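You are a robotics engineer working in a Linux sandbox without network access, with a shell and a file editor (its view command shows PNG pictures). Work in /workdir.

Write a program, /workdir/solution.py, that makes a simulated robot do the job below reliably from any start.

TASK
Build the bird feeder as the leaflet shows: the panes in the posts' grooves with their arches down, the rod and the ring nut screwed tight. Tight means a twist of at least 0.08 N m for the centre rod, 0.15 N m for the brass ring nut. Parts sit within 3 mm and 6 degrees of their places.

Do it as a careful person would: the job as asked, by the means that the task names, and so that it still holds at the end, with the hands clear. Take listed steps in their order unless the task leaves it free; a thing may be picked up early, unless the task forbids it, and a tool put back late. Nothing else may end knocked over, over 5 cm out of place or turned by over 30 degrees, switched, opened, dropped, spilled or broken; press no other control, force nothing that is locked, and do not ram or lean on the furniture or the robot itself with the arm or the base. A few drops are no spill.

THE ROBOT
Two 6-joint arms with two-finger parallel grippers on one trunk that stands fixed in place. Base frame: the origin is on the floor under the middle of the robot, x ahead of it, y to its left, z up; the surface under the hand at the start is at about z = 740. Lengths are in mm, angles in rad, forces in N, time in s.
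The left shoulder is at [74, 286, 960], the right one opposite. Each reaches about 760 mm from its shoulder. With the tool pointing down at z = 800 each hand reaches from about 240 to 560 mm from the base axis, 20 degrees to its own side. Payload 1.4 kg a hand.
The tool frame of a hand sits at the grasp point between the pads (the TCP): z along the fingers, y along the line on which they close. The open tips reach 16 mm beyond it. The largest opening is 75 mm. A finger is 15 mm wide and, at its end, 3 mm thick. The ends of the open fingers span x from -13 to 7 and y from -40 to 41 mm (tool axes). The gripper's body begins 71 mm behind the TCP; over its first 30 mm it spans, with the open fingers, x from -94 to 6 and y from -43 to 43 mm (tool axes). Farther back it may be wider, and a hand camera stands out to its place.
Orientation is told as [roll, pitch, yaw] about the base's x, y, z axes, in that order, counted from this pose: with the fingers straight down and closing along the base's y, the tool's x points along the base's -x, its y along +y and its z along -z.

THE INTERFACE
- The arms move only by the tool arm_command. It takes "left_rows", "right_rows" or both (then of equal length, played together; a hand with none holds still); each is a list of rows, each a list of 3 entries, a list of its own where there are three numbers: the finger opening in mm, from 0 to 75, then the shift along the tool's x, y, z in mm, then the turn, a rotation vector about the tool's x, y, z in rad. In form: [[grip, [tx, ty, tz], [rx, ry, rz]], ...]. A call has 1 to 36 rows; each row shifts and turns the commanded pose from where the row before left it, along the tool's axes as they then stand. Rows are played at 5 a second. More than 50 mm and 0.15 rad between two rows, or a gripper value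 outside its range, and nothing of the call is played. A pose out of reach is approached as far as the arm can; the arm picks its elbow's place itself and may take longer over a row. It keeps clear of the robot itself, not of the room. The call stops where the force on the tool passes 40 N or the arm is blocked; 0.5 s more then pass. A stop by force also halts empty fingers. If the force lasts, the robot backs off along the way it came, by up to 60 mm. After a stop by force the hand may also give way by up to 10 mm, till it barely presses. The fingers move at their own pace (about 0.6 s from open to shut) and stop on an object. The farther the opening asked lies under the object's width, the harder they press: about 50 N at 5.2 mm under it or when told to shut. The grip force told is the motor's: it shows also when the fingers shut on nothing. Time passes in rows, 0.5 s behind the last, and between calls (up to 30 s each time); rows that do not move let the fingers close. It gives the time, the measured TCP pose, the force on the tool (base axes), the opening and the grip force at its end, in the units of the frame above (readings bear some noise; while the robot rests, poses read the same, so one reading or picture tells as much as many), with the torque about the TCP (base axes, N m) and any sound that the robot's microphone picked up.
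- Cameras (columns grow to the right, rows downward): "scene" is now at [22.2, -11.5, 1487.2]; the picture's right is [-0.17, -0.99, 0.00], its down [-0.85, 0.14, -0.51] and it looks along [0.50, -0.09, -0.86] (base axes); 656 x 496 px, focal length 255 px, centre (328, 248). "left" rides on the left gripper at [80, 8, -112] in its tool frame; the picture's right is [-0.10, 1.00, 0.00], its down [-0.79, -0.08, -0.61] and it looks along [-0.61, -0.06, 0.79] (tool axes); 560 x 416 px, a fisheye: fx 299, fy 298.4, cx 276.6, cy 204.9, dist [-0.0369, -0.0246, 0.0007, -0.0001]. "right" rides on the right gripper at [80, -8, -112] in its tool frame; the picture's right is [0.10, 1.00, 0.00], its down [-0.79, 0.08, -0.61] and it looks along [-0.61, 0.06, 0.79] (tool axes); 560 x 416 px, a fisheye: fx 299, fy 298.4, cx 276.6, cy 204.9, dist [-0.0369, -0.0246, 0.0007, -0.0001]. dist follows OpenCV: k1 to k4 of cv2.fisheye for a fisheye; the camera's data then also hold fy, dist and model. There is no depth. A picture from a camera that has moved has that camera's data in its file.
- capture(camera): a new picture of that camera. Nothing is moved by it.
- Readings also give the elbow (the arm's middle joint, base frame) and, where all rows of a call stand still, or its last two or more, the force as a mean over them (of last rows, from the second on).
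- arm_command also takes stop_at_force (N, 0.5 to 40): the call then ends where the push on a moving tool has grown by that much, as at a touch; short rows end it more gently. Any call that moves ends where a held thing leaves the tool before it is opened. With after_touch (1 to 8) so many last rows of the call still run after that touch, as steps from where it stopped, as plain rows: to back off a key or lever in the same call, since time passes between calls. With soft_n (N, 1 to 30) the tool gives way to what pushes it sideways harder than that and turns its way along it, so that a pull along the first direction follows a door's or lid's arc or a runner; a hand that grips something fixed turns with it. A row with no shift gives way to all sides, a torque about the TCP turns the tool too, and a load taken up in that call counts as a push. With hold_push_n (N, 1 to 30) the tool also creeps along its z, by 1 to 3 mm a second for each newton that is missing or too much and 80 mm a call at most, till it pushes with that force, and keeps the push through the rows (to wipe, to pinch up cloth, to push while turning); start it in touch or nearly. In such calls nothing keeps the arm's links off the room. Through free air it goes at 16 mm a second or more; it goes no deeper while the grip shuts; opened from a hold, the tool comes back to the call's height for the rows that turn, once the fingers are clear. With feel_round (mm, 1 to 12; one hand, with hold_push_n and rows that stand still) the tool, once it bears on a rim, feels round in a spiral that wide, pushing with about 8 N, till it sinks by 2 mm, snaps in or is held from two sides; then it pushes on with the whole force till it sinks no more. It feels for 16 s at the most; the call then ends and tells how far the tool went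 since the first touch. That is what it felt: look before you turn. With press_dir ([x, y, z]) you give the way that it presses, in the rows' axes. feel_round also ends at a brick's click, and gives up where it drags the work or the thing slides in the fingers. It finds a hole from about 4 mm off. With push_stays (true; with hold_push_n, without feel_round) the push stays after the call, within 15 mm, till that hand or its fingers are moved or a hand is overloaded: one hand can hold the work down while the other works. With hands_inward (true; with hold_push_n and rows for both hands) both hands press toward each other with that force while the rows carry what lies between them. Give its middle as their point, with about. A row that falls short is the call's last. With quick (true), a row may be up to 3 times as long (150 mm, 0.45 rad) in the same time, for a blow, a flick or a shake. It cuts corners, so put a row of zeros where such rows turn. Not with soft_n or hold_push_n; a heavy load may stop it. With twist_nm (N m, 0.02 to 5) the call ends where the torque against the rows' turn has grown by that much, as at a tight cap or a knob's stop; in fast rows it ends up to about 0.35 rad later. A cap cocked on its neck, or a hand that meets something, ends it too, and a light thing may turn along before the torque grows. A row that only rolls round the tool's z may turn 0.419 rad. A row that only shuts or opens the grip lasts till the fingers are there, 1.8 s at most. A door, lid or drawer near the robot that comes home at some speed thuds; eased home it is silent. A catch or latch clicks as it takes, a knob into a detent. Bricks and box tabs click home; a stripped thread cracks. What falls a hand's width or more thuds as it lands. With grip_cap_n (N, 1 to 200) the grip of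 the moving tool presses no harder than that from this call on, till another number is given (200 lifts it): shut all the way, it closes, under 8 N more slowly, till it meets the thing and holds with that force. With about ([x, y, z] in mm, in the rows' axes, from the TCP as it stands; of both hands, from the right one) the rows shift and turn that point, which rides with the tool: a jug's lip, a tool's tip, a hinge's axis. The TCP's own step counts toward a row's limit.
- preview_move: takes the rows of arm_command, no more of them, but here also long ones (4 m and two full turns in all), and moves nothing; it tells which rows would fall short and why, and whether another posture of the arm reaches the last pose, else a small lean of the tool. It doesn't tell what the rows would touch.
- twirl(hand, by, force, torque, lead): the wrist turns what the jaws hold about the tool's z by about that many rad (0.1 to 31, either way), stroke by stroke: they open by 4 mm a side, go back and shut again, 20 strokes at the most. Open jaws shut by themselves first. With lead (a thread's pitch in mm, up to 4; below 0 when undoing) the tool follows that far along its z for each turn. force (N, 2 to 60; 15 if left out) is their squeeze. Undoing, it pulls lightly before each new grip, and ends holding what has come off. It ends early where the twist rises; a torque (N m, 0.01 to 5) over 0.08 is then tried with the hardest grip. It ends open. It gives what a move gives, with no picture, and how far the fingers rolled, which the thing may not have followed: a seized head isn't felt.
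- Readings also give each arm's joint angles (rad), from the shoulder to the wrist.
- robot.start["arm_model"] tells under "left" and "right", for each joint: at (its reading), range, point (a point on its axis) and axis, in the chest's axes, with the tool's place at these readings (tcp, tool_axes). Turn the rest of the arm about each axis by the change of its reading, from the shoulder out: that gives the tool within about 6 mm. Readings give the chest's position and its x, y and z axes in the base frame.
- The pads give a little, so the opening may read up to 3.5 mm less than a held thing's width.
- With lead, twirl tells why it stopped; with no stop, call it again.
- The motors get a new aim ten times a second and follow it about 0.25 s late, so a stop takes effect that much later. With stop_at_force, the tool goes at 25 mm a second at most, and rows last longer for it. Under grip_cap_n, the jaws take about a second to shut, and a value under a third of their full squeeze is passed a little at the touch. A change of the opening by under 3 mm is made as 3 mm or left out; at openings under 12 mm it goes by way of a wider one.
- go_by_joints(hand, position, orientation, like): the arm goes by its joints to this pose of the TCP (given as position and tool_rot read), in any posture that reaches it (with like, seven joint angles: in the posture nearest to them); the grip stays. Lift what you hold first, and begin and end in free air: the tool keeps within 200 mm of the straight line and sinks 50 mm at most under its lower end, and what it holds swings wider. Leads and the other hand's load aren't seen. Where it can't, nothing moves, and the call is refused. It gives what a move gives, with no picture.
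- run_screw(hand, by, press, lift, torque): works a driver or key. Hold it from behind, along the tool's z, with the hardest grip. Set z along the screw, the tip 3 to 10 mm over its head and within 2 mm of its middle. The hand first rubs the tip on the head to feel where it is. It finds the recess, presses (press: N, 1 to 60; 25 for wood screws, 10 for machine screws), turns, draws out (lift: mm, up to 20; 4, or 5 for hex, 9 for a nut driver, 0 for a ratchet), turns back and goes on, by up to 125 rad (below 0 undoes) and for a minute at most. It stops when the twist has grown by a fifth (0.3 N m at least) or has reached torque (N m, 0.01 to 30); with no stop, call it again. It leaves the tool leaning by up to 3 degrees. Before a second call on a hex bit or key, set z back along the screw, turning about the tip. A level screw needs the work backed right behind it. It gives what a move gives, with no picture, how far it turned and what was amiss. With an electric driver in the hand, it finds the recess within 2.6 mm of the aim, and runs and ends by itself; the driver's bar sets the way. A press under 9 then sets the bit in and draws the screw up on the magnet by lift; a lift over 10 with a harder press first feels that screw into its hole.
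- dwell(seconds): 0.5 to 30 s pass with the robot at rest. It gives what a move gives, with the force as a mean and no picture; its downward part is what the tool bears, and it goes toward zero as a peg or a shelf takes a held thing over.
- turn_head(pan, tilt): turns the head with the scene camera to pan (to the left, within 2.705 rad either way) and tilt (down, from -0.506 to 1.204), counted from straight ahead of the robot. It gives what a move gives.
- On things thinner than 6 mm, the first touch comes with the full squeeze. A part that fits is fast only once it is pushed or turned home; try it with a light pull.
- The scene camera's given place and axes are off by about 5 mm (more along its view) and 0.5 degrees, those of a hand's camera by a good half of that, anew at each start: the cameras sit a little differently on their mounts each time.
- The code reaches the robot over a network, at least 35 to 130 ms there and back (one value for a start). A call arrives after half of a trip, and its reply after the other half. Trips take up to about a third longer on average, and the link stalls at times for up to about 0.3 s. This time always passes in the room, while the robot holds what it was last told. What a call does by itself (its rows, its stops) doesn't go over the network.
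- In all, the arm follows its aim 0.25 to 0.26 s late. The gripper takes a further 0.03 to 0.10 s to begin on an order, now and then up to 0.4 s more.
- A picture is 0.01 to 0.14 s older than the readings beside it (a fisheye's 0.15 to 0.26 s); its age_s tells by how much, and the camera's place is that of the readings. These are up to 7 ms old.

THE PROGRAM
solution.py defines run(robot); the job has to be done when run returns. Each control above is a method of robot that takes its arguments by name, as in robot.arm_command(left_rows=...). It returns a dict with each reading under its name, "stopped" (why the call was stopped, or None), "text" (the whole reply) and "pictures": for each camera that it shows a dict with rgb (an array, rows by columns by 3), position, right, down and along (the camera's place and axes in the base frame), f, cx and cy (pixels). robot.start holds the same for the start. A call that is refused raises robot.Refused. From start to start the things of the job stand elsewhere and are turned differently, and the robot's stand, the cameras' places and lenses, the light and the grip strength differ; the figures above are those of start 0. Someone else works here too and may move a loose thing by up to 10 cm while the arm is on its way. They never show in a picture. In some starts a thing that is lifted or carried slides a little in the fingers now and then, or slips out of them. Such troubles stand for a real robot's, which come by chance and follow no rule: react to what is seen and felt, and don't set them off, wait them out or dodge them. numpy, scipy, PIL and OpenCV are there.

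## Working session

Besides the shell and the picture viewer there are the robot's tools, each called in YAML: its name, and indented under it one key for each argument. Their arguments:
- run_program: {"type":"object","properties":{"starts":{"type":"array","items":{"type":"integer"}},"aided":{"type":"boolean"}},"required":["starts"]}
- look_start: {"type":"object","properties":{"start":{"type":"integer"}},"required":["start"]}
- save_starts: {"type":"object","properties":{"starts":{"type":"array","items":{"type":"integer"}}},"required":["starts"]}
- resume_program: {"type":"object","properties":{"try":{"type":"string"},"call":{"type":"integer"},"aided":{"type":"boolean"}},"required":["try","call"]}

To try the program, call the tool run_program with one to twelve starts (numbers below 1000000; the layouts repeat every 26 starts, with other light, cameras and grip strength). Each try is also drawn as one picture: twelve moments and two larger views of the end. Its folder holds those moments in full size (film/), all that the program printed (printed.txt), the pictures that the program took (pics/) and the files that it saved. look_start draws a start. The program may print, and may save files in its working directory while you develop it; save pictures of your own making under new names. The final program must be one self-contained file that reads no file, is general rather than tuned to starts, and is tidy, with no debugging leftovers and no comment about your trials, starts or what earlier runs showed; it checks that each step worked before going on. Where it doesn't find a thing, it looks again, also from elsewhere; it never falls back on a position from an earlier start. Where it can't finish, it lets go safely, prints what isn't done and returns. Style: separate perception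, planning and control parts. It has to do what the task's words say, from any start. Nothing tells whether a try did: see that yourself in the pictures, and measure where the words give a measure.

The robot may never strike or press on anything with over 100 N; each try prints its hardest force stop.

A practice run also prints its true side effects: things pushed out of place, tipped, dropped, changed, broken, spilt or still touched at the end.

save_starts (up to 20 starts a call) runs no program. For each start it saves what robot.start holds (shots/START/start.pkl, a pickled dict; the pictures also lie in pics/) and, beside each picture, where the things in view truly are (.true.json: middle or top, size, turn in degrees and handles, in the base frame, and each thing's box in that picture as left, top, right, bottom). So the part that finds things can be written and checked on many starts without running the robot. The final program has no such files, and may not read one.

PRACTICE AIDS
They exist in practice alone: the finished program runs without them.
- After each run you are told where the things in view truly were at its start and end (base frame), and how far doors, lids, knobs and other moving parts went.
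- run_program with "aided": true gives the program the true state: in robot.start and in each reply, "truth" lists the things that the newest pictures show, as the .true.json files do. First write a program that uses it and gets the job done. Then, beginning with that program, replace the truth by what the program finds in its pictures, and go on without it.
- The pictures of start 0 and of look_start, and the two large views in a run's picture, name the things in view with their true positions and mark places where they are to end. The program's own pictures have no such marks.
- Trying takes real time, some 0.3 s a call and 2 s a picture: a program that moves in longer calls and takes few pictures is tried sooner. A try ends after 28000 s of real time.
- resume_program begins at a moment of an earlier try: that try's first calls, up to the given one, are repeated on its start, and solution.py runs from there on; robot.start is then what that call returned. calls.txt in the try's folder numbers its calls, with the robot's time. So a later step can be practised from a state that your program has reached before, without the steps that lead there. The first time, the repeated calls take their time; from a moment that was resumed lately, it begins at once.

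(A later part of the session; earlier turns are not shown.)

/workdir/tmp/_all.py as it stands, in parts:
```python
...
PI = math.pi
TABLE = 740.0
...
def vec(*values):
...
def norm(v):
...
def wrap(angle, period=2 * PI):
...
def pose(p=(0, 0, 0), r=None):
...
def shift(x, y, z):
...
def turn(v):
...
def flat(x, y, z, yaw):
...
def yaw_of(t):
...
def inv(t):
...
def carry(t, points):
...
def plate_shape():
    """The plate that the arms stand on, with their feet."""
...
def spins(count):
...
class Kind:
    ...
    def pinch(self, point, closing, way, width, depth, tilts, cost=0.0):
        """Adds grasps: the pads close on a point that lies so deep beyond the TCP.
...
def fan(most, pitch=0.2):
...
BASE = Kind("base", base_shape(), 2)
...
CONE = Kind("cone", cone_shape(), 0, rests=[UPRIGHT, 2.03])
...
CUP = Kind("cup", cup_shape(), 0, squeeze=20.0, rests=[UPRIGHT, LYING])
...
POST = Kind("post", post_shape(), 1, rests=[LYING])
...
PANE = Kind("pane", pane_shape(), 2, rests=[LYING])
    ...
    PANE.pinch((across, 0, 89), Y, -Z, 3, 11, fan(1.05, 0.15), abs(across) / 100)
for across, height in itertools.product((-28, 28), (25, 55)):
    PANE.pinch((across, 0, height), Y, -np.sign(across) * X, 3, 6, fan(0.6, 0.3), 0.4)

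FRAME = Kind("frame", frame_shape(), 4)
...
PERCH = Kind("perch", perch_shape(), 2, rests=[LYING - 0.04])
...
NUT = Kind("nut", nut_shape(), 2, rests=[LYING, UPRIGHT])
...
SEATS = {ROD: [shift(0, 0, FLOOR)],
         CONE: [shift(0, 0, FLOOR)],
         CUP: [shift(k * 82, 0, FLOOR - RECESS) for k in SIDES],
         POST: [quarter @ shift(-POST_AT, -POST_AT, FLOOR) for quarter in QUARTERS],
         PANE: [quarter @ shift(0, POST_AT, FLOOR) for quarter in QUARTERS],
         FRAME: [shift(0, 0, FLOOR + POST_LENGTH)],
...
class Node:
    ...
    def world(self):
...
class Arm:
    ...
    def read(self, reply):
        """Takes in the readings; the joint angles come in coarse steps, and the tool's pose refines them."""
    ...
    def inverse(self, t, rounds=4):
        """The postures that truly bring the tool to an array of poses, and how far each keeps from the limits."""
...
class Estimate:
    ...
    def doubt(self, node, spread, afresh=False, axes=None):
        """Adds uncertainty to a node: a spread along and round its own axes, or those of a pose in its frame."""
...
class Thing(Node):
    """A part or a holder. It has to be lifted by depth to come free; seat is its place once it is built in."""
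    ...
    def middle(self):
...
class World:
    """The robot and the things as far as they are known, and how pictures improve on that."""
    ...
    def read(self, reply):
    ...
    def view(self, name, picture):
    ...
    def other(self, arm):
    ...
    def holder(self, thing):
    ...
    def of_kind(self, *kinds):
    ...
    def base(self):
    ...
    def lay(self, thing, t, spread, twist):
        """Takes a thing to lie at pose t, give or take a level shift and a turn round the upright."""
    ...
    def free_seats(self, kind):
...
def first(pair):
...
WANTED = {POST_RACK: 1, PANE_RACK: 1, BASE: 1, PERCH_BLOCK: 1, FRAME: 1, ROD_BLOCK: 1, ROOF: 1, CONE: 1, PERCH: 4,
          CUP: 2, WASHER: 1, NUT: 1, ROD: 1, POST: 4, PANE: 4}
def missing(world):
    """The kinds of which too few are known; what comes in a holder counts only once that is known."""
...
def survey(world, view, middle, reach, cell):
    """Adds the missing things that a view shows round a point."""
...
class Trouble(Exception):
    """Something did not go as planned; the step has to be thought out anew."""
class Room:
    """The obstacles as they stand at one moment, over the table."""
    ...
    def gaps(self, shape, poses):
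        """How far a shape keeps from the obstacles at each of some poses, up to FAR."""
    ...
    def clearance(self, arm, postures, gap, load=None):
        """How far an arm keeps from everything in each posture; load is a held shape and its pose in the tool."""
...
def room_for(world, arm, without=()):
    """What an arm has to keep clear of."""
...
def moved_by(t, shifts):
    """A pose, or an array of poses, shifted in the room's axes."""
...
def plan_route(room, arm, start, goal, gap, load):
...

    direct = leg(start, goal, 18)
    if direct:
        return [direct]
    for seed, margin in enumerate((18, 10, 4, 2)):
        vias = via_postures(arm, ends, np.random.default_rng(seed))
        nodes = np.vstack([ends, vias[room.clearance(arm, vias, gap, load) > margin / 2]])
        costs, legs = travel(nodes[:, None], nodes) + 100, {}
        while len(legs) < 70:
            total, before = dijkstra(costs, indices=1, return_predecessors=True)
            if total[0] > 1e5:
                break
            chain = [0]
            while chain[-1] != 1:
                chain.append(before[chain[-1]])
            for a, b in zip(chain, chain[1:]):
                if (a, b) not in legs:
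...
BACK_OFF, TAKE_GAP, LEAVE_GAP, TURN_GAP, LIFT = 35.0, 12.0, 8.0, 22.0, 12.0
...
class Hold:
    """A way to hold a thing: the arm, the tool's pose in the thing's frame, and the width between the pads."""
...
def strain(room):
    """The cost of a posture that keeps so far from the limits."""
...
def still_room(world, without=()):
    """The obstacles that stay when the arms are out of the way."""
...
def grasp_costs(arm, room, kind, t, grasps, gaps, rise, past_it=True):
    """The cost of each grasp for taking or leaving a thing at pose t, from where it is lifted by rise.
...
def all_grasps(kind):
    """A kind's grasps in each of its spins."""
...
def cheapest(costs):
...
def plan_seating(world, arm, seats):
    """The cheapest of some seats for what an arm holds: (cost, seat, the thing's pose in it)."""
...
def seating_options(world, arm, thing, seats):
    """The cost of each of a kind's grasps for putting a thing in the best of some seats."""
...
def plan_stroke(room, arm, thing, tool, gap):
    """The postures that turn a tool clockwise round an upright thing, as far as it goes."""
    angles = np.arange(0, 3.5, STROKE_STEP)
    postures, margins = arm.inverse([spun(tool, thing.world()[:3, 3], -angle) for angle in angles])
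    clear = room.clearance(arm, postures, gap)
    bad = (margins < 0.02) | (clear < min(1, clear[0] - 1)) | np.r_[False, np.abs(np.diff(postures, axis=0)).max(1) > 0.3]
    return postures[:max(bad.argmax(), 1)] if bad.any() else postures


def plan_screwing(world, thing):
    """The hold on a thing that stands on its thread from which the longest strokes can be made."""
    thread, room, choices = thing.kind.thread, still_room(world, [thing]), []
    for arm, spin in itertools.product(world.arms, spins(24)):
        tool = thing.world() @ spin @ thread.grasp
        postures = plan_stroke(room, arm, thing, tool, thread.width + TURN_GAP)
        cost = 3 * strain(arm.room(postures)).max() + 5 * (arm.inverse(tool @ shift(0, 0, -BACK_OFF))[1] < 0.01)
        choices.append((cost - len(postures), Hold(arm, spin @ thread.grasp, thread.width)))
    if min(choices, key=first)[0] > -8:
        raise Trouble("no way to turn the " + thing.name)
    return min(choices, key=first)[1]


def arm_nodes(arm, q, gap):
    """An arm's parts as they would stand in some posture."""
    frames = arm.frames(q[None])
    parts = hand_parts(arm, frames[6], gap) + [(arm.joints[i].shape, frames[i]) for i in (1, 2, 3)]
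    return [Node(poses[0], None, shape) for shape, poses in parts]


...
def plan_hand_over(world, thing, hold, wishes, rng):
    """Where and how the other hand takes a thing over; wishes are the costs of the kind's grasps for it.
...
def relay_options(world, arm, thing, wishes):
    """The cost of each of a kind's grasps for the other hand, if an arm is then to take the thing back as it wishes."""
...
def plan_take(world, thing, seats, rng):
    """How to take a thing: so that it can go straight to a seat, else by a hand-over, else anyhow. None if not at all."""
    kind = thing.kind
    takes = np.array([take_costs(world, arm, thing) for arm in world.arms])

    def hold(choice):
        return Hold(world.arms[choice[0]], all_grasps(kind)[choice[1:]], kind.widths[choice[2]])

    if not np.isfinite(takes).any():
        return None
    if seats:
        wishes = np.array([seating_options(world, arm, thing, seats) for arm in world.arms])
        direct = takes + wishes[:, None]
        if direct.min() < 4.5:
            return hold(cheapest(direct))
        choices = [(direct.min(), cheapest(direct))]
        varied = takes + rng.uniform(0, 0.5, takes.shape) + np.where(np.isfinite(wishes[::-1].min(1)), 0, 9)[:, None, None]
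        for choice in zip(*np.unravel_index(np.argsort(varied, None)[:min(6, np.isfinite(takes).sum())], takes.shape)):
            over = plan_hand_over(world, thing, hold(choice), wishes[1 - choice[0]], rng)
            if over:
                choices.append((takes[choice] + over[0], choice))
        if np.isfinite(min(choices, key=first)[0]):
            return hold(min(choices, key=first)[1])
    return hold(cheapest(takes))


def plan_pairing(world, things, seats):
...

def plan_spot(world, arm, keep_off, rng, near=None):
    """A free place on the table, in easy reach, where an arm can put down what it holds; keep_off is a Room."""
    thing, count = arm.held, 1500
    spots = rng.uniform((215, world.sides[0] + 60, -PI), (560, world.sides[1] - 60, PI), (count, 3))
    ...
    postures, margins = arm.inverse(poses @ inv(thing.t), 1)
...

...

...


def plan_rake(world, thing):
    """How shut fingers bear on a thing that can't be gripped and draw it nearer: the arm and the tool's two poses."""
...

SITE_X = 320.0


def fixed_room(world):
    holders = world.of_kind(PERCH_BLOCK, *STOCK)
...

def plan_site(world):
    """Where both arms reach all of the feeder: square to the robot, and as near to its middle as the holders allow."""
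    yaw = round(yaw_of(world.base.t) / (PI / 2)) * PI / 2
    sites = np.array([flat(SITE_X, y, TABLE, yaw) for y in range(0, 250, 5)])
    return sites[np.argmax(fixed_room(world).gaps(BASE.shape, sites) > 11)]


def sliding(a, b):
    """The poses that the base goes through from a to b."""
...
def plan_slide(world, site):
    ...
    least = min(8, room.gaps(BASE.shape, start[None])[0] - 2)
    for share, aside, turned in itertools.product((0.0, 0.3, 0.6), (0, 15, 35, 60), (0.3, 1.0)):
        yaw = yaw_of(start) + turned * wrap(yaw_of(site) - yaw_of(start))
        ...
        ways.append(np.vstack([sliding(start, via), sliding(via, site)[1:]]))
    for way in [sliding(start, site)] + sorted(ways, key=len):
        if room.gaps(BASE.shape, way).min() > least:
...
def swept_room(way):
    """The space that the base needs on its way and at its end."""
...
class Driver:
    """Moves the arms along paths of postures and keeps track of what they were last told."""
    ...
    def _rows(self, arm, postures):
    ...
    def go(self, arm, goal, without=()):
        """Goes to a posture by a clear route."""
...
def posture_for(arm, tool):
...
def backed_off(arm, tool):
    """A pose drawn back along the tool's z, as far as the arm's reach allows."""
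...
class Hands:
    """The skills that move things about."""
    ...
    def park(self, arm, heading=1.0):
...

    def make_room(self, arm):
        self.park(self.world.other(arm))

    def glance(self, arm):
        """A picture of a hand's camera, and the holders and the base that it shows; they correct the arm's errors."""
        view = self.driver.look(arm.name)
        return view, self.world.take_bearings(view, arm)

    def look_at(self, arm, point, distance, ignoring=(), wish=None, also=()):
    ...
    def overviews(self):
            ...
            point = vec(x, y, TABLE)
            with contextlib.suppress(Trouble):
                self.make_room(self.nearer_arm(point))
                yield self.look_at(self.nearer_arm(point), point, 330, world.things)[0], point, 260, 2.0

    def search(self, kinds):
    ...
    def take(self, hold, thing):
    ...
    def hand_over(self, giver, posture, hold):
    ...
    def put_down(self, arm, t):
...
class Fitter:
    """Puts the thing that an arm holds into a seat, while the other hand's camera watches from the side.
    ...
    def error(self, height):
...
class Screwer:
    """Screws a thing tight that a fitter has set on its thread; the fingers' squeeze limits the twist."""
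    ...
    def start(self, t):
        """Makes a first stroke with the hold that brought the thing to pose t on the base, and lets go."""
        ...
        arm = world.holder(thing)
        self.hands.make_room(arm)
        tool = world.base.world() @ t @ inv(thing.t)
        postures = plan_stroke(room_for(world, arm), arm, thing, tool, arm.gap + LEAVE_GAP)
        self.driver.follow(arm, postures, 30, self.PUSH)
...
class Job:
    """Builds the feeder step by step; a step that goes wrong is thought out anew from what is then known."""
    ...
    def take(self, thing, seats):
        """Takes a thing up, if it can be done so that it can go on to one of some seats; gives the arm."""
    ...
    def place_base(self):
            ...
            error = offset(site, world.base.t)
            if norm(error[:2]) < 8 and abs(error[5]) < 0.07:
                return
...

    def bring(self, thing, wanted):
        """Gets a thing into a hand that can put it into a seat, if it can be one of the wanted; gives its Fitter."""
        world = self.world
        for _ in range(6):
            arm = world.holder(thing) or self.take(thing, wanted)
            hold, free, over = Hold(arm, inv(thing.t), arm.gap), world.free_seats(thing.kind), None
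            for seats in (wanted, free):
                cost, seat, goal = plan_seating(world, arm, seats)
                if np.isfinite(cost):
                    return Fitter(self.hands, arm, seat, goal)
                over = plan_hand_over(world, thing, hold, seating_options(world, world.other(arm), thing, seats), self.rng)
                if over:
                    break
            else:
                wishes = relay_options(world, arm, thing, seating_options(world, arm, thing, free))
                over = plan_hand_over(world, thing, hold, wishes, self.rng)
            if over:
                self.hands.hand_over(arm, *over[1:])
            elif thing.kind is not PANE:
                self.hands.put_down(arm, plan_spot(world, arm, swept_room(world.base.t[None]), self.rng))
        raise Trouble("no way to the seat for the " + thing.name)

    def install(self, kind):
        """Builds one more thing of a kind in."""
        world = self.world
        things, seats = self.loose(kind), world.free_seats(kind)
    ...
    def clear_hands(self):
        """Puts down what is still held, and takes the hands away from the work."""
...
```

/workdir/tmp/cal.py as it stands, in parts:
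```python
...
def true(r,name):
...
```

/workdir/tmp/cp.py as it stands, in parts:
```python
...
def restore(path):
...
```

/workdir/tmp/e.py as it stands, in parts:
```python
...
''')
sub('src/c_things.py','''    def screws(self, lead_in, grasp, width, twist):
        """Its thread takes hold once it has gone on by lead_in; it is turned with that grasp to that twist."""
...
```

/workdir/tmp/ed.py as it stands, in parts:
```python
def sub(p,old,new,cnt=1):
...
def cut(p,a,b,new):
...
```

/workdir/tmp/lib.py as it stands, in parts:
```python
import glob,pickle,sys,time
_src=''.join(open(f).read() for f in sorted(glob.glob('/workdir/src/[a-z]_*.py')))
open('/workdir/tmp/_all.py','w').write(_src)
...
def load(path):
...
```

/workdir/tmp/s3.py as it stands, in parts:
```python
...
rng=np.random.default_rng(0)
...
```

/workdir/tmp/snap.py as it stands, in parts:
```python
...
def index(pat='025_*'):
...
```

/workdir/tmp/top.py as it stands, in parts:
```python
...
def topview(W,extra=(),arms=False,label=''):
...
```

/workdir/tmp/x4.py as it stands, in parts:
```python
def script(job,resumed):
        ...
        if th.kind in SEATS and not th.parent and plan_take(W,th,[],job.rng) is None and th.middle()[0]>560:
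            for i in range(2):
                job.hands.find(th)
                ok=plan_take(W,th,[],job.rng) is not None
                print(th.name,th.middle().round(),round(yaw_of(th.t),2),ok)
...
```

```bash
cd /workdir/tmp; cat ed.py; cat > e30.py <<'E'
from ed import *
cut('j_grasp','def plan_spot(','def plan_rake(','''def plan_spot(world, arm, keep_off, rng):
    """A free place on the table, in easy reach, where an arm can put down what it holds; keep_off is a Room."""
    thing, room = arm.held, still_room(world, [arm.held])
    brink = 25 + thing.shape.radius
    spots = rng.uniform((215, world.sides[0] + brink, -PI), (620, world.sides[1] - brink, PI), (3000, 3))
    rests = [rest @ spin for rest, _ in thing.kind.rests for spin in thing.kind.spins]
    rest = min(rests, key=lambda t: (t @ inv(thing.t))[2, 2].round(1))
    poses = np.array([flat(x, y, TABLE, yaw) for x, y, yaw in spots]) @ rest
    costs = strain(arm.inverse(poses @ inv(thing.t), 1)[1])
    poses, costs = poses[np.isfinite(costs)], costs[np.isfinite(costs)]
    costs += np.linalg.norm(poses[:, :2, 3] - thing.middle()[:2], axis=1) / 300
    costs += np.maximum(np.linalg.norm(poses[:, :2, 3] - arm.foot[:2], axis=1) - 380, 0) / 100
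    free = np.minimum(room.gaps(thing.shape, poses), keep_off.gaps(thing.shape, poses))
    costs += np.where(free > 13, (Room.FAR - free) / 5, np.inf)
    for i in np.argsort(costs)[:min(200, np.isfinite(costs).sum())]:
        if grasp_costs(arm, room, thing.kind, poses[i], inv(thing.t)[None], arm.gap + 16, 40)[0] < 3:
            return poses[i]
    raise Trouble("no free place for the " + thing.name)


''')
sub('j_grasp','''            return hold(min(choices, key=first)[1])
    return hold(cheapest(takes))
''','''            return hold(min(choices, key=first)[1])
        takes += np.where(np.isfinite(wishes.min(1)), 0, 2)[:, None, None]
    return hold(cheapest(takes))
''')
sub('k_site','''SITE_X = 320.0


''','')
cut('k_site','def plan_site(','def sliding(','''def plan_site(world):
    """Where both arms reach all of the feeder: square to the robot, and as near to its middle as the holders allow."""
    quarters = round(yaw_of(world.base.t) / (PI / 2))
    sites = np.array([flat(336 if quarters % 2 else 322, y, TABLE, quarters * PI / 2) for y in range(0, 250, 5)])
    return sites[np.argmax(fixed_room(world).gaps(BASE.shape, sites) > 11)]


''')
cut('k_site','    for share, aside, turned in','    for way in [sliding','''    (x0, y0), (x1, y1) = start[:2, 3], site[:2, 3]
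    for x, y, turned in itertools.product(np.linspace(x0, x1, 4), (y0, (y0 + y1) / 2, *(max(y0, y1) + vec(15, 35, 60))),
                                          (0.3, 1.0)):
        via = flat(x, y, TABLE, yaw_of(start) + turned * wrap(yaw_of(site) - yaw_of(start)))
        ways.append(np.vstack([sliding(start, via), sliding(via, site)[1:]]))
''')
sub('p_job','norm(error[:2]) < 8 and','norm(error[:2]) < 6 and')
E
python3 e30.py; cat > kin.py <<'E'
"""kinematic harness: kin.py START [seed] -- runs the planning of the whole job with a perfect robot"""
from cp import *
import _all,json,os,traceback
from s3 import world_of
NAMES={'green perch':PERCH,'seed cone':CONE,'feeder base':BASE}
class Fake:
    class Refused(Exception): pass
LOG=[]; ROWS=[0]; WIDTH={}
def setq(arm,q,gap=None):
    arm.q=q.copy()
    if gap is not None: arm.gap=gap
    for j,a,x in zip(arm.joints,arm.axes,q): j.t=turn(a*x)
    for f,s in zip(arm.fingers,(1,-1)): f.t=shift(0,s*arm.gap/2,0)
def play(self,arm,postures,**o):
    q=arm.q
    for stop,_ in self._rows(arm,postures): q=np.clip(q,stop-self.DRAG,stop+self.DRAG); ROWS[0]+=1; self.aims[arm]=stop
    ROWS[0]+=3; setq(arm,q,self.grips[arm] or WIDTH.get(arm,0))
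Driver.play=play
class V:
    def __init__(s,n): s.n=n
    def eye(s): return s.n.world()[:3,3]
Driver.look=lambda s,n: V((s.world.left if n=='left' else s.world.right).camera)
Driver.turn_head=lambda *a: None
def measure(s,view,thing,*a,**k):
    s.estimate.doubt(thing,(.1,.1,.1,.001,.001,.001),True); return True
World.measure=measure; World.measure_held=measure; World.unsure=lambda s,n,r=None: math.sqrt(s.estimate.covariance[s.estimate.slots[n],s.estimate.slots[n]][0,0])
World.take_bearings=lambda s,v,a: [t for t in s.of_kind(BASE) if measure(s,v,t)]
_all.rediscover=lambda w,v,t: measure(w,v,t)
_co=Hands.close_on
def close_on(s,hold,thing): WIDTH[hold.arm]=hold.width-1; _co(s,hold,thing)
Hands.close_on=close_on
def tighten(s):
    hold=plan_screwing(s.world,s.thing); s.thing.t=s.seat.copy(); s.thing.seat=s.seat; s.hands.make_room(hold.arm)
    s.driver.go(hold.arm,posture_for(hold.arm,backed_off(hold.arm,s.thing.world()@hold.grasp)))
Screwer.tighten=tighten
Hands.search=lambda s,k: True
if os.path.exists('kinx.py'): exec(open('kinx.py').read())
def tr(cls,n,tag):
    f=getattr(cls,n)
    def g(s,*a):
        LOG.append(tag(s,*a)); return f(s,*a)
    setattr(cls,n,g)
tr(Hands,'take',lambda s,h,t:' '+t.name[:4]+h.arm.name[0].upper()); tr(Hands,'hand_over',lambda *a:'>'); tr(Hands,'put_down',lambda *a:'v'); tr(Hands,'rake',lambda *a:' rake'); tr(Hands,'drag',lambda *a:' drag')
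_lo=Fitter.lower
def lower(s):
    if len(s.onlookers)<2: LOG.append('(blind)')
    _lo(s)
Fitter.lower=lower
def insist(self,action,*a):
    for i in range(4):
        try: return action(*a)
        except Trouble as e: LOG.append(' [%s]'%e); last=e
    raise last
Job.insist=insist
def job_of(s):
    cps=sorted(glob.glob(f'/workdir/runs/02[05]_start{s}/cp002[0-7].pkl'))
    if cps:
        job=restore(cps[-1].split('runs/')[1]); W=job.world; W.__dict__.setdefault('refuted',[]); W.plate.shape=plate_shape()
        for a in W.arms: a.__dict__.setdefault('pinch',0)
    else:
        r=Fake(); r.start=pickle.load(open(f'/workdir/shots/{s}/start.pkl','rb')); job=Job(r); W=job.world
        survey(W,W.view('scene',r.start['pictures']['scene']),vec(500,0,740),1000,2.5)
        T=json.load(open(f'/workdir/shots/{s}/pics/000_scene.true.json'))['things']
        for k in missing(W):
            for t in T:
                if k.name in t['name'] and not any(norm(o.middle()[:2]-t['centre'][:2])<25 for o in W.of_kind(k)) and len(W.of_kind(k))<WANTED[k]:
                    th=Thing(k,pose()); rest=k.rests[0][0]; p=flat(0,0,TABLE,np.radians(t['yaw']))@rest
                    p[:2,3]+=np.array(t['centre'][:2])-carry(p,k.shape.middle)[:2]; W.things.append(th); W.lay(th,p,1,.01)
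    job.driver.robot=Fake(); return job
if __name__=='__main__':
  seed=int(os.environ.get('SEED',0))
  for s in map(int,sys.argv[1:]):
    LOG.clear(); ROWS[0]=0; t0=time.process_time(); job=job_of(s); W=job.world; job.rng=job.hands.rng=np.random.default_rng(seed); miss=[k.name for k in missing(W)]
    try:
        job.insist(job.place_base); LOG.append(' site%s'%np.r_[W.base.t[:2,3],np.degrees(yaw_of(W.base.t))].round())
        for kind in SEATS:
            while len(W.free_seats(kind))>len(SEATS[kind])-len(W.of_kind(kind)): job.insist(job.install,kind)
        job.clear_hands(); res='OK'
    except Trouble as e: res='FAIL'
    except Exception: res='CRASH'; traceback.print_exc()
    if res!='OK':
        from top import topview
        cv2.imwrite(f'/tmp/kin{s}.png',topview(W,arms=True,label=str(s)))
    print(s,res,miss or '',''.join(LOG),'| sim %d cpu %d'%(ROWS[0]/5,time.process_time()-t0),flush=True)
E
(python3 kin.py 1 2 3 4 5 6 7 8 9 10 > /tmp/k1.txt 2>&1 &  sleep 3; python3 kin.py 11 12 13 14 15 16 17 18 19 0 > /tmp/k2.txt 2>&1; wait; cat /tmp/k1.txt /tmp/k2.txt)
```

```text
def sub(p,old,new,cnt=1):
    p='/workdir/'+p; s=open(p).read(); assert old in s,(p,old[:60]); open(p,'w').write(s.replace(old,new,cnt))
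def cut(p,a,b,new):
    p='/workdir/'+p; s=open(p).read(); i=s.index(a); j=s.index(b,i) if b else len(s); open(p,'w').write(s[:i]+new+s[j:])
1 FAIL   percRv drag site[320. 105.   0.] rodR coneR cupL [no clear way for the left arm] [no clear way for the left arm] [no clear way for the left arm] [no clear way for the left arm] | sim 193 cpu 12
2 FAIL   framLv percRv percLv cupLv drag site[320.   0.  90.] rodR [out of the left arm's reach] [no rod is to be found] [no rod is to be found] [no rod is to be found] | sim 163 cpu 6
3 FAIL   framLv cupLv drag site[320.  -0.  -0.] rodR [out of the left arm's reach] [no rod is to be found] [no rod is to be found] [no rod is to be found] | sim 107 cpu 2
4 FAIL   framLv percRv drag site[320.   0.  90.] rodR [out of the right arm's reach] [no rod is to be found] [no rod is to be found] [no rod is to be found] | sim 103 cpu 3
5 FAIL   framLv percRv cupRv drag site[320.  30.  90.] rodR [out of the left arm's reach] [no rod is to be found] [no rod is to be found] [no rod is to be found] | sim 134 cpu 4
6 FAIL   framLv percRv drag site[320.  -0. 180.] rodR coneR cupL [no clear way for the left arm] cupL(blind) postR postR postR postR paneR paneR paneR paneR framR percR> percR percR> percRv percRv percRv percRv percRv percRv [no way to the seat for the perch] percRv percRv percRv percRv percRv percRv [no way to the seat for the perch] percRv percRv percRv percRv percRv percRv [no way to the seat for the perch] percRv percRv percRv percRv percRv percRv [no way to the seat for the perch] | sim 1084 cpu 101
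7 FAIL   framLv percRv drag site[320.  25.  90.] rodR [out of the right arm's reach] [no rod is to be found] [no rod is to be found] [no rod is to be found] | sim 110 cpu 3
8 FAIL   framLv drag site[320.   0.   0.] rodR coneR cupL(blind) cupL postR postR(blind) postR postR>> paneR paneR paneR paneR framR percR> percR percR(blind) percRv percRv percRv percRv percRv percRv [no way to the seat for the perch] percRv percRv percRv percRv percRv percRv [no way to the seat for the perch] percRv percRv percRv percRv percRv percRv [no way to the seat for the perch] percRv percRv percRv percRv percRv percRv [no way to the seat for the perch] | sim 1085 cpu 103
9 FAIL   cupLv drag site[320.  -0.  90.] rodR coneR cupL(blind) cupL postR postR(blind) postR postR>> paneR paneR paneR rake [the pane is out of reach] rake [the pane is out of reach] rake [the pane is out of reach] rake [the pane is out of reach] | sim 529 cpu 27
10 FAIL   framLv cupLv drag site[320.   0.  90.] rodR [out of the right arm's reach] [no rod is to be found] [no rod is to be found] [no rod is to be found] | sim 102 cpu 3
11 FAIL   percLv drag site[320. 135.  90.] rodR [out of the left arm's reach] [no rod is to be found] [no rod is to be found] [no rod is to be found] | sim 101 cpu 3
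12 FAIL   [no way for the base past the holders] [no way for the base past the holders] [no way for the base past the holders] [no way for the base past the holders] | sim 0 cpu 0
13 FAIL   percRv drag site[320.  15. 180.] rodR [out of the left arm's reach] [no rod is to be found] [no rod is to be found] [no rod is to be found] | sim 94 cpu 5
14 FAIL ['cup', 'nut']  framLv cupLv drag site[320.  80.  90.] rodR [out of the left arm's reach] [no rod is to be found] [no rod is to be found] [no rod is to be found] | sim 107 cpu 9
15 FAIL ['nut']  drag site[320.  60.   0.] rodR [out of the left arm's reach] [no rod is to be found] [no rod is to be found] [no rod is to be found] | sim 66 cpu 4
16 FAIL   percLv drag site[320.  75.  90.] rodR [out of the left arm's reach] [no rod is to be found] [no rod is to be found] [no rod is to be found] | sim 96 cpu 4
17 FAIL   percRv drag site[ 320.   50. -180.] rodR coneR cupL cupR(blind) postR postR postR(blind) postR paneR paneR paneR paneR framL percR percL percR> percRv percRv percRv percRv percRv percRv [no way to the seat for the perch] percRv percRv percRv percRv percRv percRv [no way to the seat for the perch] percRv percRv percRv percRv percRv percRv [no way to the seat for the perch] percRv percRv percRv percRv percRv percRv [no way to the seat for the perch] | sim 1041 cpu 104
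18 FAIL   framLv drag site[320.  40.  90.] rodR [out of the left arm's reach] [no rod is to be found] [no rod is to be found] [no rod is to be found] | sim 84 cpu 4
19 FAIL ['rod block', 'washer', 'nut']  percLv cupLv drag site[320.  -0.  90.] coneR cupL(blind) cupL postR postR postR postR paneR paneR paneR paneR framR percL percR> percR> percRv percRv percRv percRv percRv percRv [no way to the seat for the perch] percRv percRv percRv percRv percRv percRv [no way to the seat for the perch] percRv percRv percRv percRv percRv percRv [no way to the seat for the perch] percRv percRv percRv percRv percRv percRv [no way to the seat for the perch] | sim 1015 cpu 95
0 FAIL ['rod block', 'roof', 'washer', 'nut']  [no way for the base past the holders] [no way for the base past the holders] [no way for the base past the holders] [no way for the base past the holders] | sim 0 cpu 2Traceback (most recent call last):
  File "/workdir/tmp/e30.py", line 2, in <module>
    cut('j_grasp','def plan_spot(','def plan_rake(','''def plan_spot(world, arm, keep_off, rng):
    ~~~^^^^^^^^^^^^^^^^^^^^^^^^^^^^^^^^^^^^^^^^^^^^^^^^^^^^^^^^^^^^^^^^^^^^^^^^^^^^^^^^^^^^^^^^^
        """A free place on the table, in easy reach, where an arm can put down what it holds; keep_off is a Room."""
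        ^^^^^^^^^^^^^^^^^^^^^^^^^^^^^^^^^^^^^^^^^^^^^^^^^^^^^^^^^^^^^^^^^^^^^^^^^^^^^^^^^^^^^^^^^^^^^^^^^^^^^^^^^^^^
    ...<17 lines>...
    
    
    ''')
    ^^^^
  File "/workdir/tmp/ed.py", line 4, in cut
    p='/workdir/'+p; s=open(p).read(); i=s.index(a); j=s.index(b,i) if b else len(s); open(p,'w').write(s[:i]+new+s[j:])
                       ~~~~^^^
FileNotFoundError: [Errno 2] No such file or directory: '/workdir/j_grasp'
```

```bash
cd /workdir/tmp; cat > ed.py <<'E'
def _p(p): return '/workdir/'+p if '.' in p else '/workdir/src/'+p+'.py'
def sub(p,old,new,cnt=1):
    p=_p(p); s=open(p).read(); assert old in s,(p,old[:60]); open(p,'w').write(s.replace(old,new,cnt))
def cut(p,a,b,new):
    p=_p(p); s=open(p).read(); i=s.index(a); j=s.index(b,i) if b else len(s); open(p,'w').write(s[:i]+new+s[j:])
E
cp -r ../src /tmp/src_025; python3 e30.py; python3 - <<'E'
from ed import *
sub('tmp/kin.py',"hold=plan_screwing(s.world,s.thing); s.thing.t=s.seat.copy(); s.thing.seat=s.seat;","s.thing.t=s.seat.copy(); hold=plan_screwing(s.world,s.thing); s.thing.seat=s.seat;")
sub('tmp/kin.py',"    for i in range(4):\n        try: return action(*a)\n        except Trouble as e: LOG.append(' [%s]'%e); last=e","    for i in range(2):\n        try: return action(*a)\n        except Trouble as e: LOG.append(' [%s@%s]'%(e,'/'.join(f.name for f in traceback.extract_tb(e.__traceback__)[2:] if f.name not in ('g','go','plan_route','lower','close_on')))); last=e")
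E
cat > kall.sh <<'E'
#!/bin/bash
# kall.sh starts...  (two processes)
cd /workdir/tmp; a=(); b=(); i=0; for s in "$@"; do if ((i++%2)); then b+=($s); else a+=($s); fi; done
python3 kin.py ${a[@]} > /tmp/k1.txt 2>&1 & sleep 3; python3 kin.py ${b[@]} > /tmp/k2.txt 2>&1; wait; cat /tmp/k1.txt /tmp/k2.txt | sort -n
E
chmod +x kall.sh; ./kall.sh 1 2 3 4 5 6 7 8 9 10 11 12 0
```

```text
0 FAIL ['rod block', 'roof', 'washer', 'nut']  [no way for the base past the holders@plan_slide] [no way for the base past the holders@plan_slide] | sim 0 cpu 2
1 FAIL   percRv drag site[322. 105.  -0.] rodR coneR cupL [no clear way for the left arm@bring/take/find/look_round/look_at] [no clear way for the left arm@bring/take/find/look_round/look_at] | sim 192 cpu 16
2 FAIL   framLv percRv percLv cupLv drag site[336.   0.  90.] rodR coneR cupR cupL postR postR postR postR paneR paneR paneR paneR framR percR percL percR> percR>(blind) roofL washL nutL> [no clear way for the left arm@tighten] [no nut is to be found@loose] | sim 988 cpu 55
3 OK   framLv cupLv drag site[322.  -0.  -0.] rodR coneR cupL [no clear way for the left arm@approach] cupL(blind) postR postR postR(blind) postR paneR paneR paneR paneR framL percR>(blind) percR percR> rake percL>(blind) roofL washL nutL> | sim 964 cpu 57
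4 OK   framLv percRv drag site[336.   0.  90.] rodR coneR cupL cupR postR postR postR postR paneR paneR paneR paneR framL percR percR>(blind) percR> percR> roofL washL nutL> | sim 959 cpu 51
5 FAIL   framLv percRv cupRv drag site[336.  30.  90.] rodR rake rake rake [the cone is out of reach@bring/take/rake/plan_rake] rake [the cone is out of reach@bring/take/rake/plan_rake] | sim 176 cpu 9
6 OK   framLv percRv drag site[322.  -0. 180.] rodR coneR cupL [no clear way for the left arm@approach] cupL(blind) postR postR postR postR paneR paneR paneR paneR framL percR percR> percR> percR>(blind) roofL washL nutL | sim 942 cpu 53
7 FAIL   framLv percRv drag site[336.  25.  90.] rodR coneR cupL cupR postR postR postR postR paneR paneR paneR paneR framR percR percR>(blind) percR> percR> roofL washL nutL> [no way to turn the nut@tighten/plan_screwing] [no way to turn the nut@tighten/plan_screwing] | sim 949 cpu 52
8 OK   framLv drag site[322.   0.   0.] rodR coneR cupL(blind) cupL postR postR(blind) postR postR>> paneR paneR paneR paneR framL percR>(blind) percR percR(blind) percR>(blind) roofL washL nutL> | sim 916 cpu 57
9 FAIL   drag site[336.   0.  90.] rodR coneR cupR cupL postR postR(blind) postR postR>> paneR paneR paneR rake [the pane is out of reach@bring/take/rake/plan_rake] rake [the pane is out of reach@bring/take/rake/plan_rake] | sim 508 cpu 20
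10 OK   framLv cupLv drag site[336.   0.  90.] rodR coneR cupL cupL postR postR postR postR>> paneR paneR paneR paneR framL percR percR>(blind) percR> rake rake percR>(blind) roofL washL nutL | sim 1023 cpu 50
11 FAIL   percLv drag site[336. 135.  90.] rodR coneR cupL cupL postR postR postR postR> paneR paneR paneR paneR [no way to the seat for the pane@bring] [no way to the seat for the pane@bring] | sim 543 cpu 24
12 FAIL   percRv percLv drag site[336.  -0.  90.] rodR coneR cupL cupL postR postR [no clear way for the left arm@bring/take/take/make_room/park] postR [no clear way for the left arm@bring/take/take/make_room/park] | sim 275 cpu 21
```

```bash
cd /workdir/tmp; python3 - <<'E'
import cv2,numpy as np
ims=[cv2.imread(f'/tmp/kin{s}.png') for s in (0,1,5,9,11,12)]
cv2.imwrite('o.png',np.vstack([np.hstack(ims[i:i+2]) for i in (0,2,4)]))
E
```

```text
(no output)
```

View /workdir/tmp/o.png

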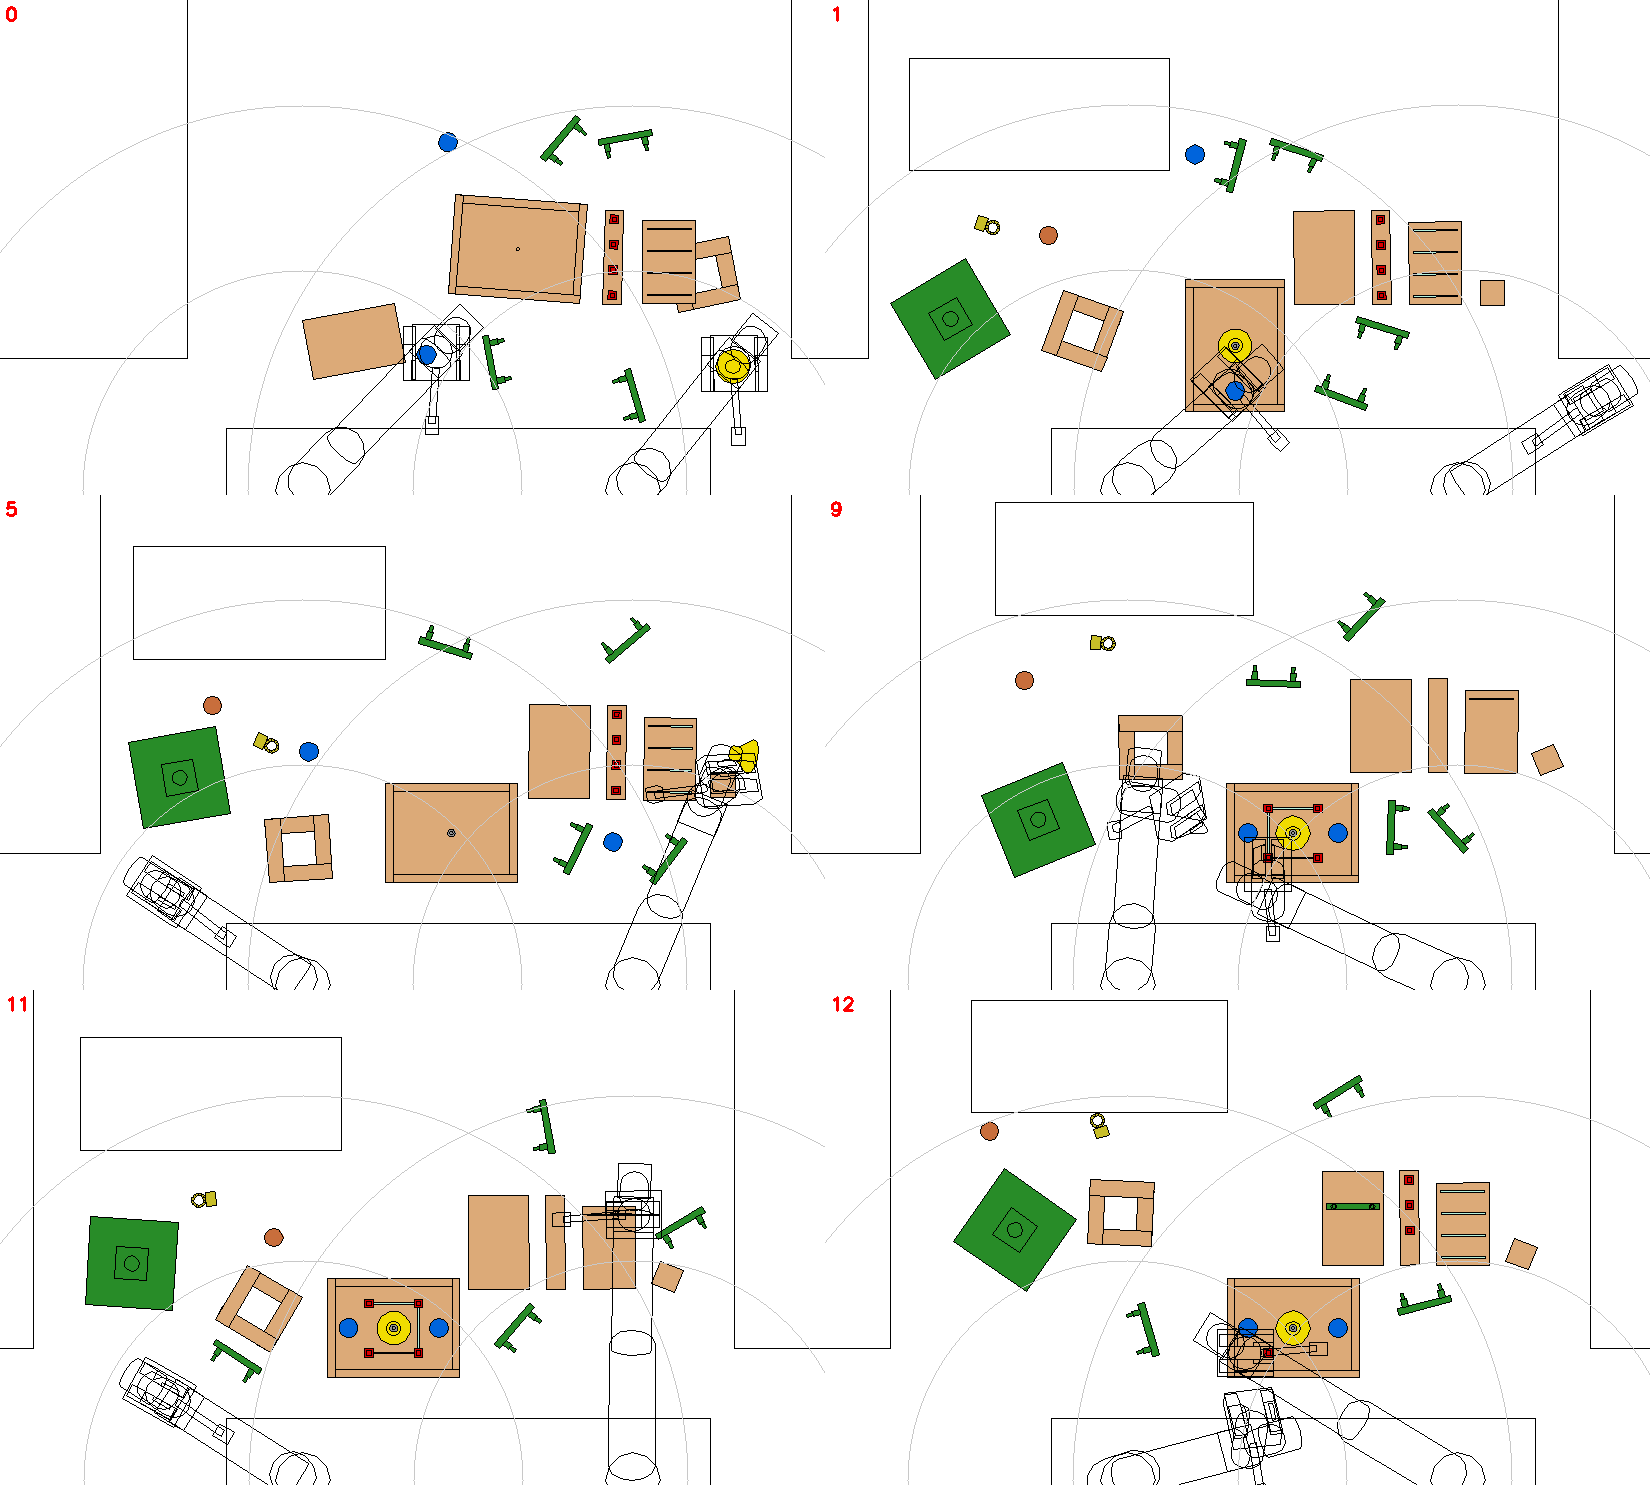

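```bash
cd /workdir/tmp; cat > k9.py <<'E'
from kin import *
job=job_of(9); W=job.world; a=W.right
print(a.low,a.high)
panes=sorted(W.of_kind(PANE),key=lambda t:t.middle()[0]); th=panes[-1]; print(th.middle())
room=still_room(W,panes+W.of_kind(POST))
G=all_grasps(PANE).reshape(-1,4,4); tools=th.world()@G
st=[tools,tools@shift(0,0,-35),moved_by(tools,36*Z)]
q,m=a.inverse(st,2); cl=room.clearance(a,q[0],15)
for i in np.argsort(-m.min(0))[:14]: print(G[i,:3,3].round(),tools[i,:3,2].round(2),m[:,i].round(2),q[0,i].round(2),cl[i].round(1))
E
python3 k9.py
```

```text
[-2.583 -1.536  0.035 -1.536  0.035 -2.059] [3.019 2.059 2.7   1.536 3.107 2.059]
[ 580.116 -361.184  792.984]
[-13.   0. 100.] [-0.   -0.15 -0.99] [ 0.07 -0.08 -0.08] [-0.01  1.2   0.53  1.38  1.7  -1.59] 10.9
[-11.   0. 101.] [-0.   -0.3  -0.96] [ 0.09 -0.08 -0.08] [ 0.03  1.2   0.57  1.35  1.85 -1.54] 10.8
[-20.   0. 101.] [-0.   -0.44 -0.9 ] [ 0.03 -0.08 -0.08] [-0.1   1.21  0.45  1.4   2.    1.46] 10.7
[-22.   0. 101.] [-0.   -0.3  -0.96] [-0.08 -0.08 -0.08] [-0.15  1.31  0.24  1.51  1.84  1.41] 9.5
[-25.   0. 100.] [ 0. -0. -1.] [-0.08 -0.08 -0.08] [-0.25  1.33  0.24  1.54  1.55  1.31] 9.3
[-24.   0. 101.] [-0.   -0.15 -0.99] [-0.08 -0.08 -0.08] [-0.2   1.32  0.24  1.52  1.7   1.36] 9.4
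[ -9.   0. 100.] [-0.   -0.56 -0.83] [ 0.06 -0.08 -0.08] [ 0.11  1.3   0.51  1.38  2.14 -1.44] 9.6
[-10.   0. 100.] [-0.   -0.44 -0.9 ] [ 0.09 -0.08 -0.08] [ 0.08  1.24  0.56  1.35  2.   -1.49] 10.3
[-20.   0. 101.] [-0.   -0.15 -0.99] [-0.08 -0.08 -0.08] [-0.2   1.32  0.24  1.52  1.7   1.37] 9.4
[ -5.   0. 100.] [-0.   -0.15 -0.99] [ 0.07 -0.08 -0.08] [ 0.    1.2   0.53  1.38  1.7  -1.57] 10.9
[ -3.   0. 101.] [-0.   -0.3  -0.96] [ 0.08 -0.08 -0.08] [ 0.05  1.21  0.55  1.36  1.85 -1.52] 10.7
[ -2.   0. 100.] [-0.   -0.44 -0.9 ] [ 0.07 -0.08 -0.08] [ 0.09  1.25  0.53  1.37  1.99 -1.47] 10.1
[ -1.   0. 100.] [-0.   -0.56 -0.83] [ 0.03 -0.08 -0.08] [ 0.13  1.33  0.46  1.41  2.14 -1.42] 9.3
[-15.   0. 101.] [-0.   -0.56 -0.83] [ 0.07 -0.08 -0.08] [-0.04  1.19  0.52  1.37  2.15  1.52] 11.0
```

```bash
cd /workdir/tmp; cat > k7.py <<'E'
from kin import *
for s in (7,4,10):
  job=job_of(s); W=job.world; nut=W.of_kind(NUT)[0]; W.things=[W.base,nut]
  for x in (320,328,336):
    row=[]
    for y in (0,20,40,60,100,135):
        W.base.t=flat(x,y,TABLE,PI/2); nut.parent=W.base; nut.t=SEATS[NUT][0]@shift(0,0,5); room=still_room(W,[nut]); best=(0,0)
        for arm,spin in itertools.product(W.arms,spins(24)):
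            tool=nut.world()@spin@NUT.thread.grasp; p=plan_stroke(room,arm,nut,tool,47)
            best=max(best,(len(p),arm.room(p).max().round(2),arm.inverse(tool@shift(0,0,-20))[1].round(2)))
        row.append('%2d %5.2f %5.2f'%best)
    print(s,x,' | '.join(row))
E
python3 k7.py; cat > k1.py <<'E'
from kin import *
job=job_of(1); W=job.world
try:
    job.insist(job.place_base)
    for kind in SEATS:
        while W.free_seats(kind): job.insist(job.install,kind)
except Trouble: pass
a=W.left; room=room_for(W,a); print(a.q,a.tool.world(),a.gap)
for dz in (0,10,20,35,60,90):
    q,m=a.inverse(moved_by(a.tool.world(),dz*Z)); print(dz,m.round(2),[(n.name,c.round(1)) for n in room.nodes for c in [Room([n]).clearance(a,q[None],a.gap)[0]] if c<8])
E
python3 k1.py
```

```text
7 320 44  0.22  0.09 | 23  0.19 -0.09 | 44  0.14  0.07 | 44  0.16  0.08 | 44  0.18  0.10 | 44  0.19  0.11
7 328 44  0.21  0.08 | 20  0.18 -0.09 | 21  0.13  0.06 | 44  0.15  0.07 | 44  0.18  0.07 | 44  0.19  0.11
7 336 44  0.20  0.07 | 17  0.17 -0.08 | 17  0.13  0.05 | 44  0.14  0.06 | 44  0.17  0.09 | 44  0.19  0.08
4 320 44  0.18  0.06 | 24  0.16  0.08 | 44  0.18  0.10 | 44  0.19  0.11 | 44  0.21  0.13 | 44  0.23  0.12
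4 328 24  0.18 -0.08 | 19  0.15  0.07 | 44  0.17  0.09 | 44  0.19  0.11 | 44  0.21  0.13 | 44  0.22  0.14
4 336 19  0.15  0.06 | 16  0.14  0.06 | 44  0.16  0.08 | 44  0.18  0.10 | 44  0.21  0.04 | 44  0.22  0.14
10 320 44  0.19  0.06 | 44  0.18  0.03 | 44  0.19  0.11 | 44  0.21  0.12 | 44  0.23  0.16 | 44  0.25  0.17
10 328 21  0.18 -0.07 | 44  0.17  0.05 | 44  0.19  0.09 | 44  0.21  0.13 | 44  0.23  0.15 | 44  0.24  0.16
10 336 18  0.17 -0.07 | 21  0.16 -0.08 | 44  0.18  0.10 | 44  0.20  0.12 | 44  0.22  0.15 | 44  0.24  0.16
[0.861 0.156 2.291 0.656 1.78  1.637] [[ -0.693  -0.707   0.141 234.276]
 [ -0.693   0.707   0.141  98.956]
 [ -0.199  -0.     -0.98  820.872]
 [  0.      0.      0.      1.   ]] 44.0
0 0.41 [('rod', np.float64(4.5))]
10 0.42 [('rod', np.float64(4.5))]
20 0.42 [('rod', np.float64(4.5))]
35 0.42 [('rod', np.float64(5.6))]
60 0.42 []
90 0.42 []
```

```bash
cd /workdir/tmp; cat > e31.py <<'E'
from ed import *
sub('i_route','while len(legs) < 70:','while len(legs) < 170:')
sub('n_skills','''    def make_room(self, arm):
        self.park(self.world.other(arm))
''','''    def make_room(self, arm):
        """Parks the other arm; if this one bars its way, it goes first."""
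        try:
            self.park(self.world.other(arm))
        except Trouble:
            self.park(arm)
            self.park(self.world.other(arm))
''')
sub('o_fit','''        self.hands.make_room(arm)
        tool = world.base.world() @ t @ inv(thing.t)
''','''        with contextlib.suppress(Trouble):
            self.hands.park(world.other(arm))
        tool = world.base.world() @ t @ inv(thing.t)
''')
sub('c_things','''for across, height in itertools.product((-28, 28), (25, 55)):
    PANE.pinch((across, 0, height), Y, -np.sign(across) * X, 3, 6, fan(0.6, 0.3), 0.4)
''','''for across, height in itertools.product((-28, 28), (25, 45, 60, 75)):
    PANE.pinch((across, 0, height), Y, -np.sign(across) * X, 3, 6, fan(1.2), 0.5)
''')
sub('j_grasp','''        varied = takes + rng.uniform(0, 0.5, takes.shape) + np.where(np.isfinite(wishes[::-1].min(1)), 0, 9)[:, None, None]
''','''        onward = [relay_options(world, arm, thing, wish) for arm, wish in zip(world.arms, wishes)][::-1]
        varied = takes + rng.uniform(0, 0.5, takes.shape) + np.minimum(onward, 9)[:, None]
''')
cut('j_grasp','        cost = 3 * strain(arm.room(postures)).max()','def arm_nodes','''        cost = 3 * strain(arm.room(postures)).max() + 5 * (arm.inverse(tool @ shift(0, 0, -BACK_OFF))[1] < 0.01)
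        if len(postures) > 6 and np.isfinite(cost):
            choices.append((cost - len(postures), Hold(arm, spin @ thread.grasp, thread.width)))
    if not choices:
        raise Trouble("no way to turn the " + thing.name)
    return min(choices, key=first)[1]


''')
sub('j_grasp','bad = (margins < 0.02) |','bad = (margins < 0.031) |')
cut('p_job','    def bring(','    def install(','''    def bring(self, thing, wanted):
        """Gets a thing into a hand that can put it into a seat, if it can be one of the wanted; gives its Fitter."""
        world, kind = self.world, thing.kind
        for count in range(6):
            arm = world.holder(thing) or self.take(thing, wanted)
            hold, free, over = Hold(arm, inv(thing.t), arm.gap), world.free_seats(kind), None
            for seats in (wanted, free):
                cost, seat, goal = plan_seating(world, arm, seats)
                if np.isfinite(cost):
                    return Fitter(self.hands, arm, seat, goal)
                over = plan_hand_over(world, thing, hold, seating_options(world, world.other(arm), thing, seats), self.rng)
                if over:
                    break
            else:
                wishes = relay_options(world, arm, thing, seating_options(world, arm, thing, free))
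                over = plan_hand_over(world, thing, hold, wishes, self.rng)
            if not over and (kind is PANE or count % 2):
                over = plan_hand_over(world, thing, hold, self.rng.uniform(0, 1, len(kind.grasps)), self.rng)
            if over:
                self.hands.hand_over(arm, *over[1:])
            elif kind is not PANE:
                self.hands.put_down(arm, plan_spot(world, arm, swept_room(world.base.t[None]), self.rng))
        raise Trouble("no way to the seat for the " + thing.name)

''')
sub('tmp/kin.py',"    job.driver.robot=Fake(); return job","""    for th in W.of_kind(CONE,CUP):
        if th.t[2,2]<.9: W.lay(th,flat(*th.middle()[:2],TABLE,0),1,.01)
    job.driver.robot=Fake(); return job""")
sub('tmp/kin.py',"cps=sorted(glob.glob(f'/workdir/runs/02[05]_start{s}/cp002[0-7].pkl'))","cps=sorted(glob.glob(f'/workdir/runs/02[05]_start{s}/cp002[0-7].pkl')+glob.glob(f'/workdir/runs/009_start{s}/cp0021.pkl'))")
E
python3 e31.py; ./kall.sh 1 5 7 9 11 12 0 13 14 15 16 17 18 19
```

```text
Still running in the background as job /tmp/bash_jobs.1000/40230d6b8a64 (pid 7460).
```

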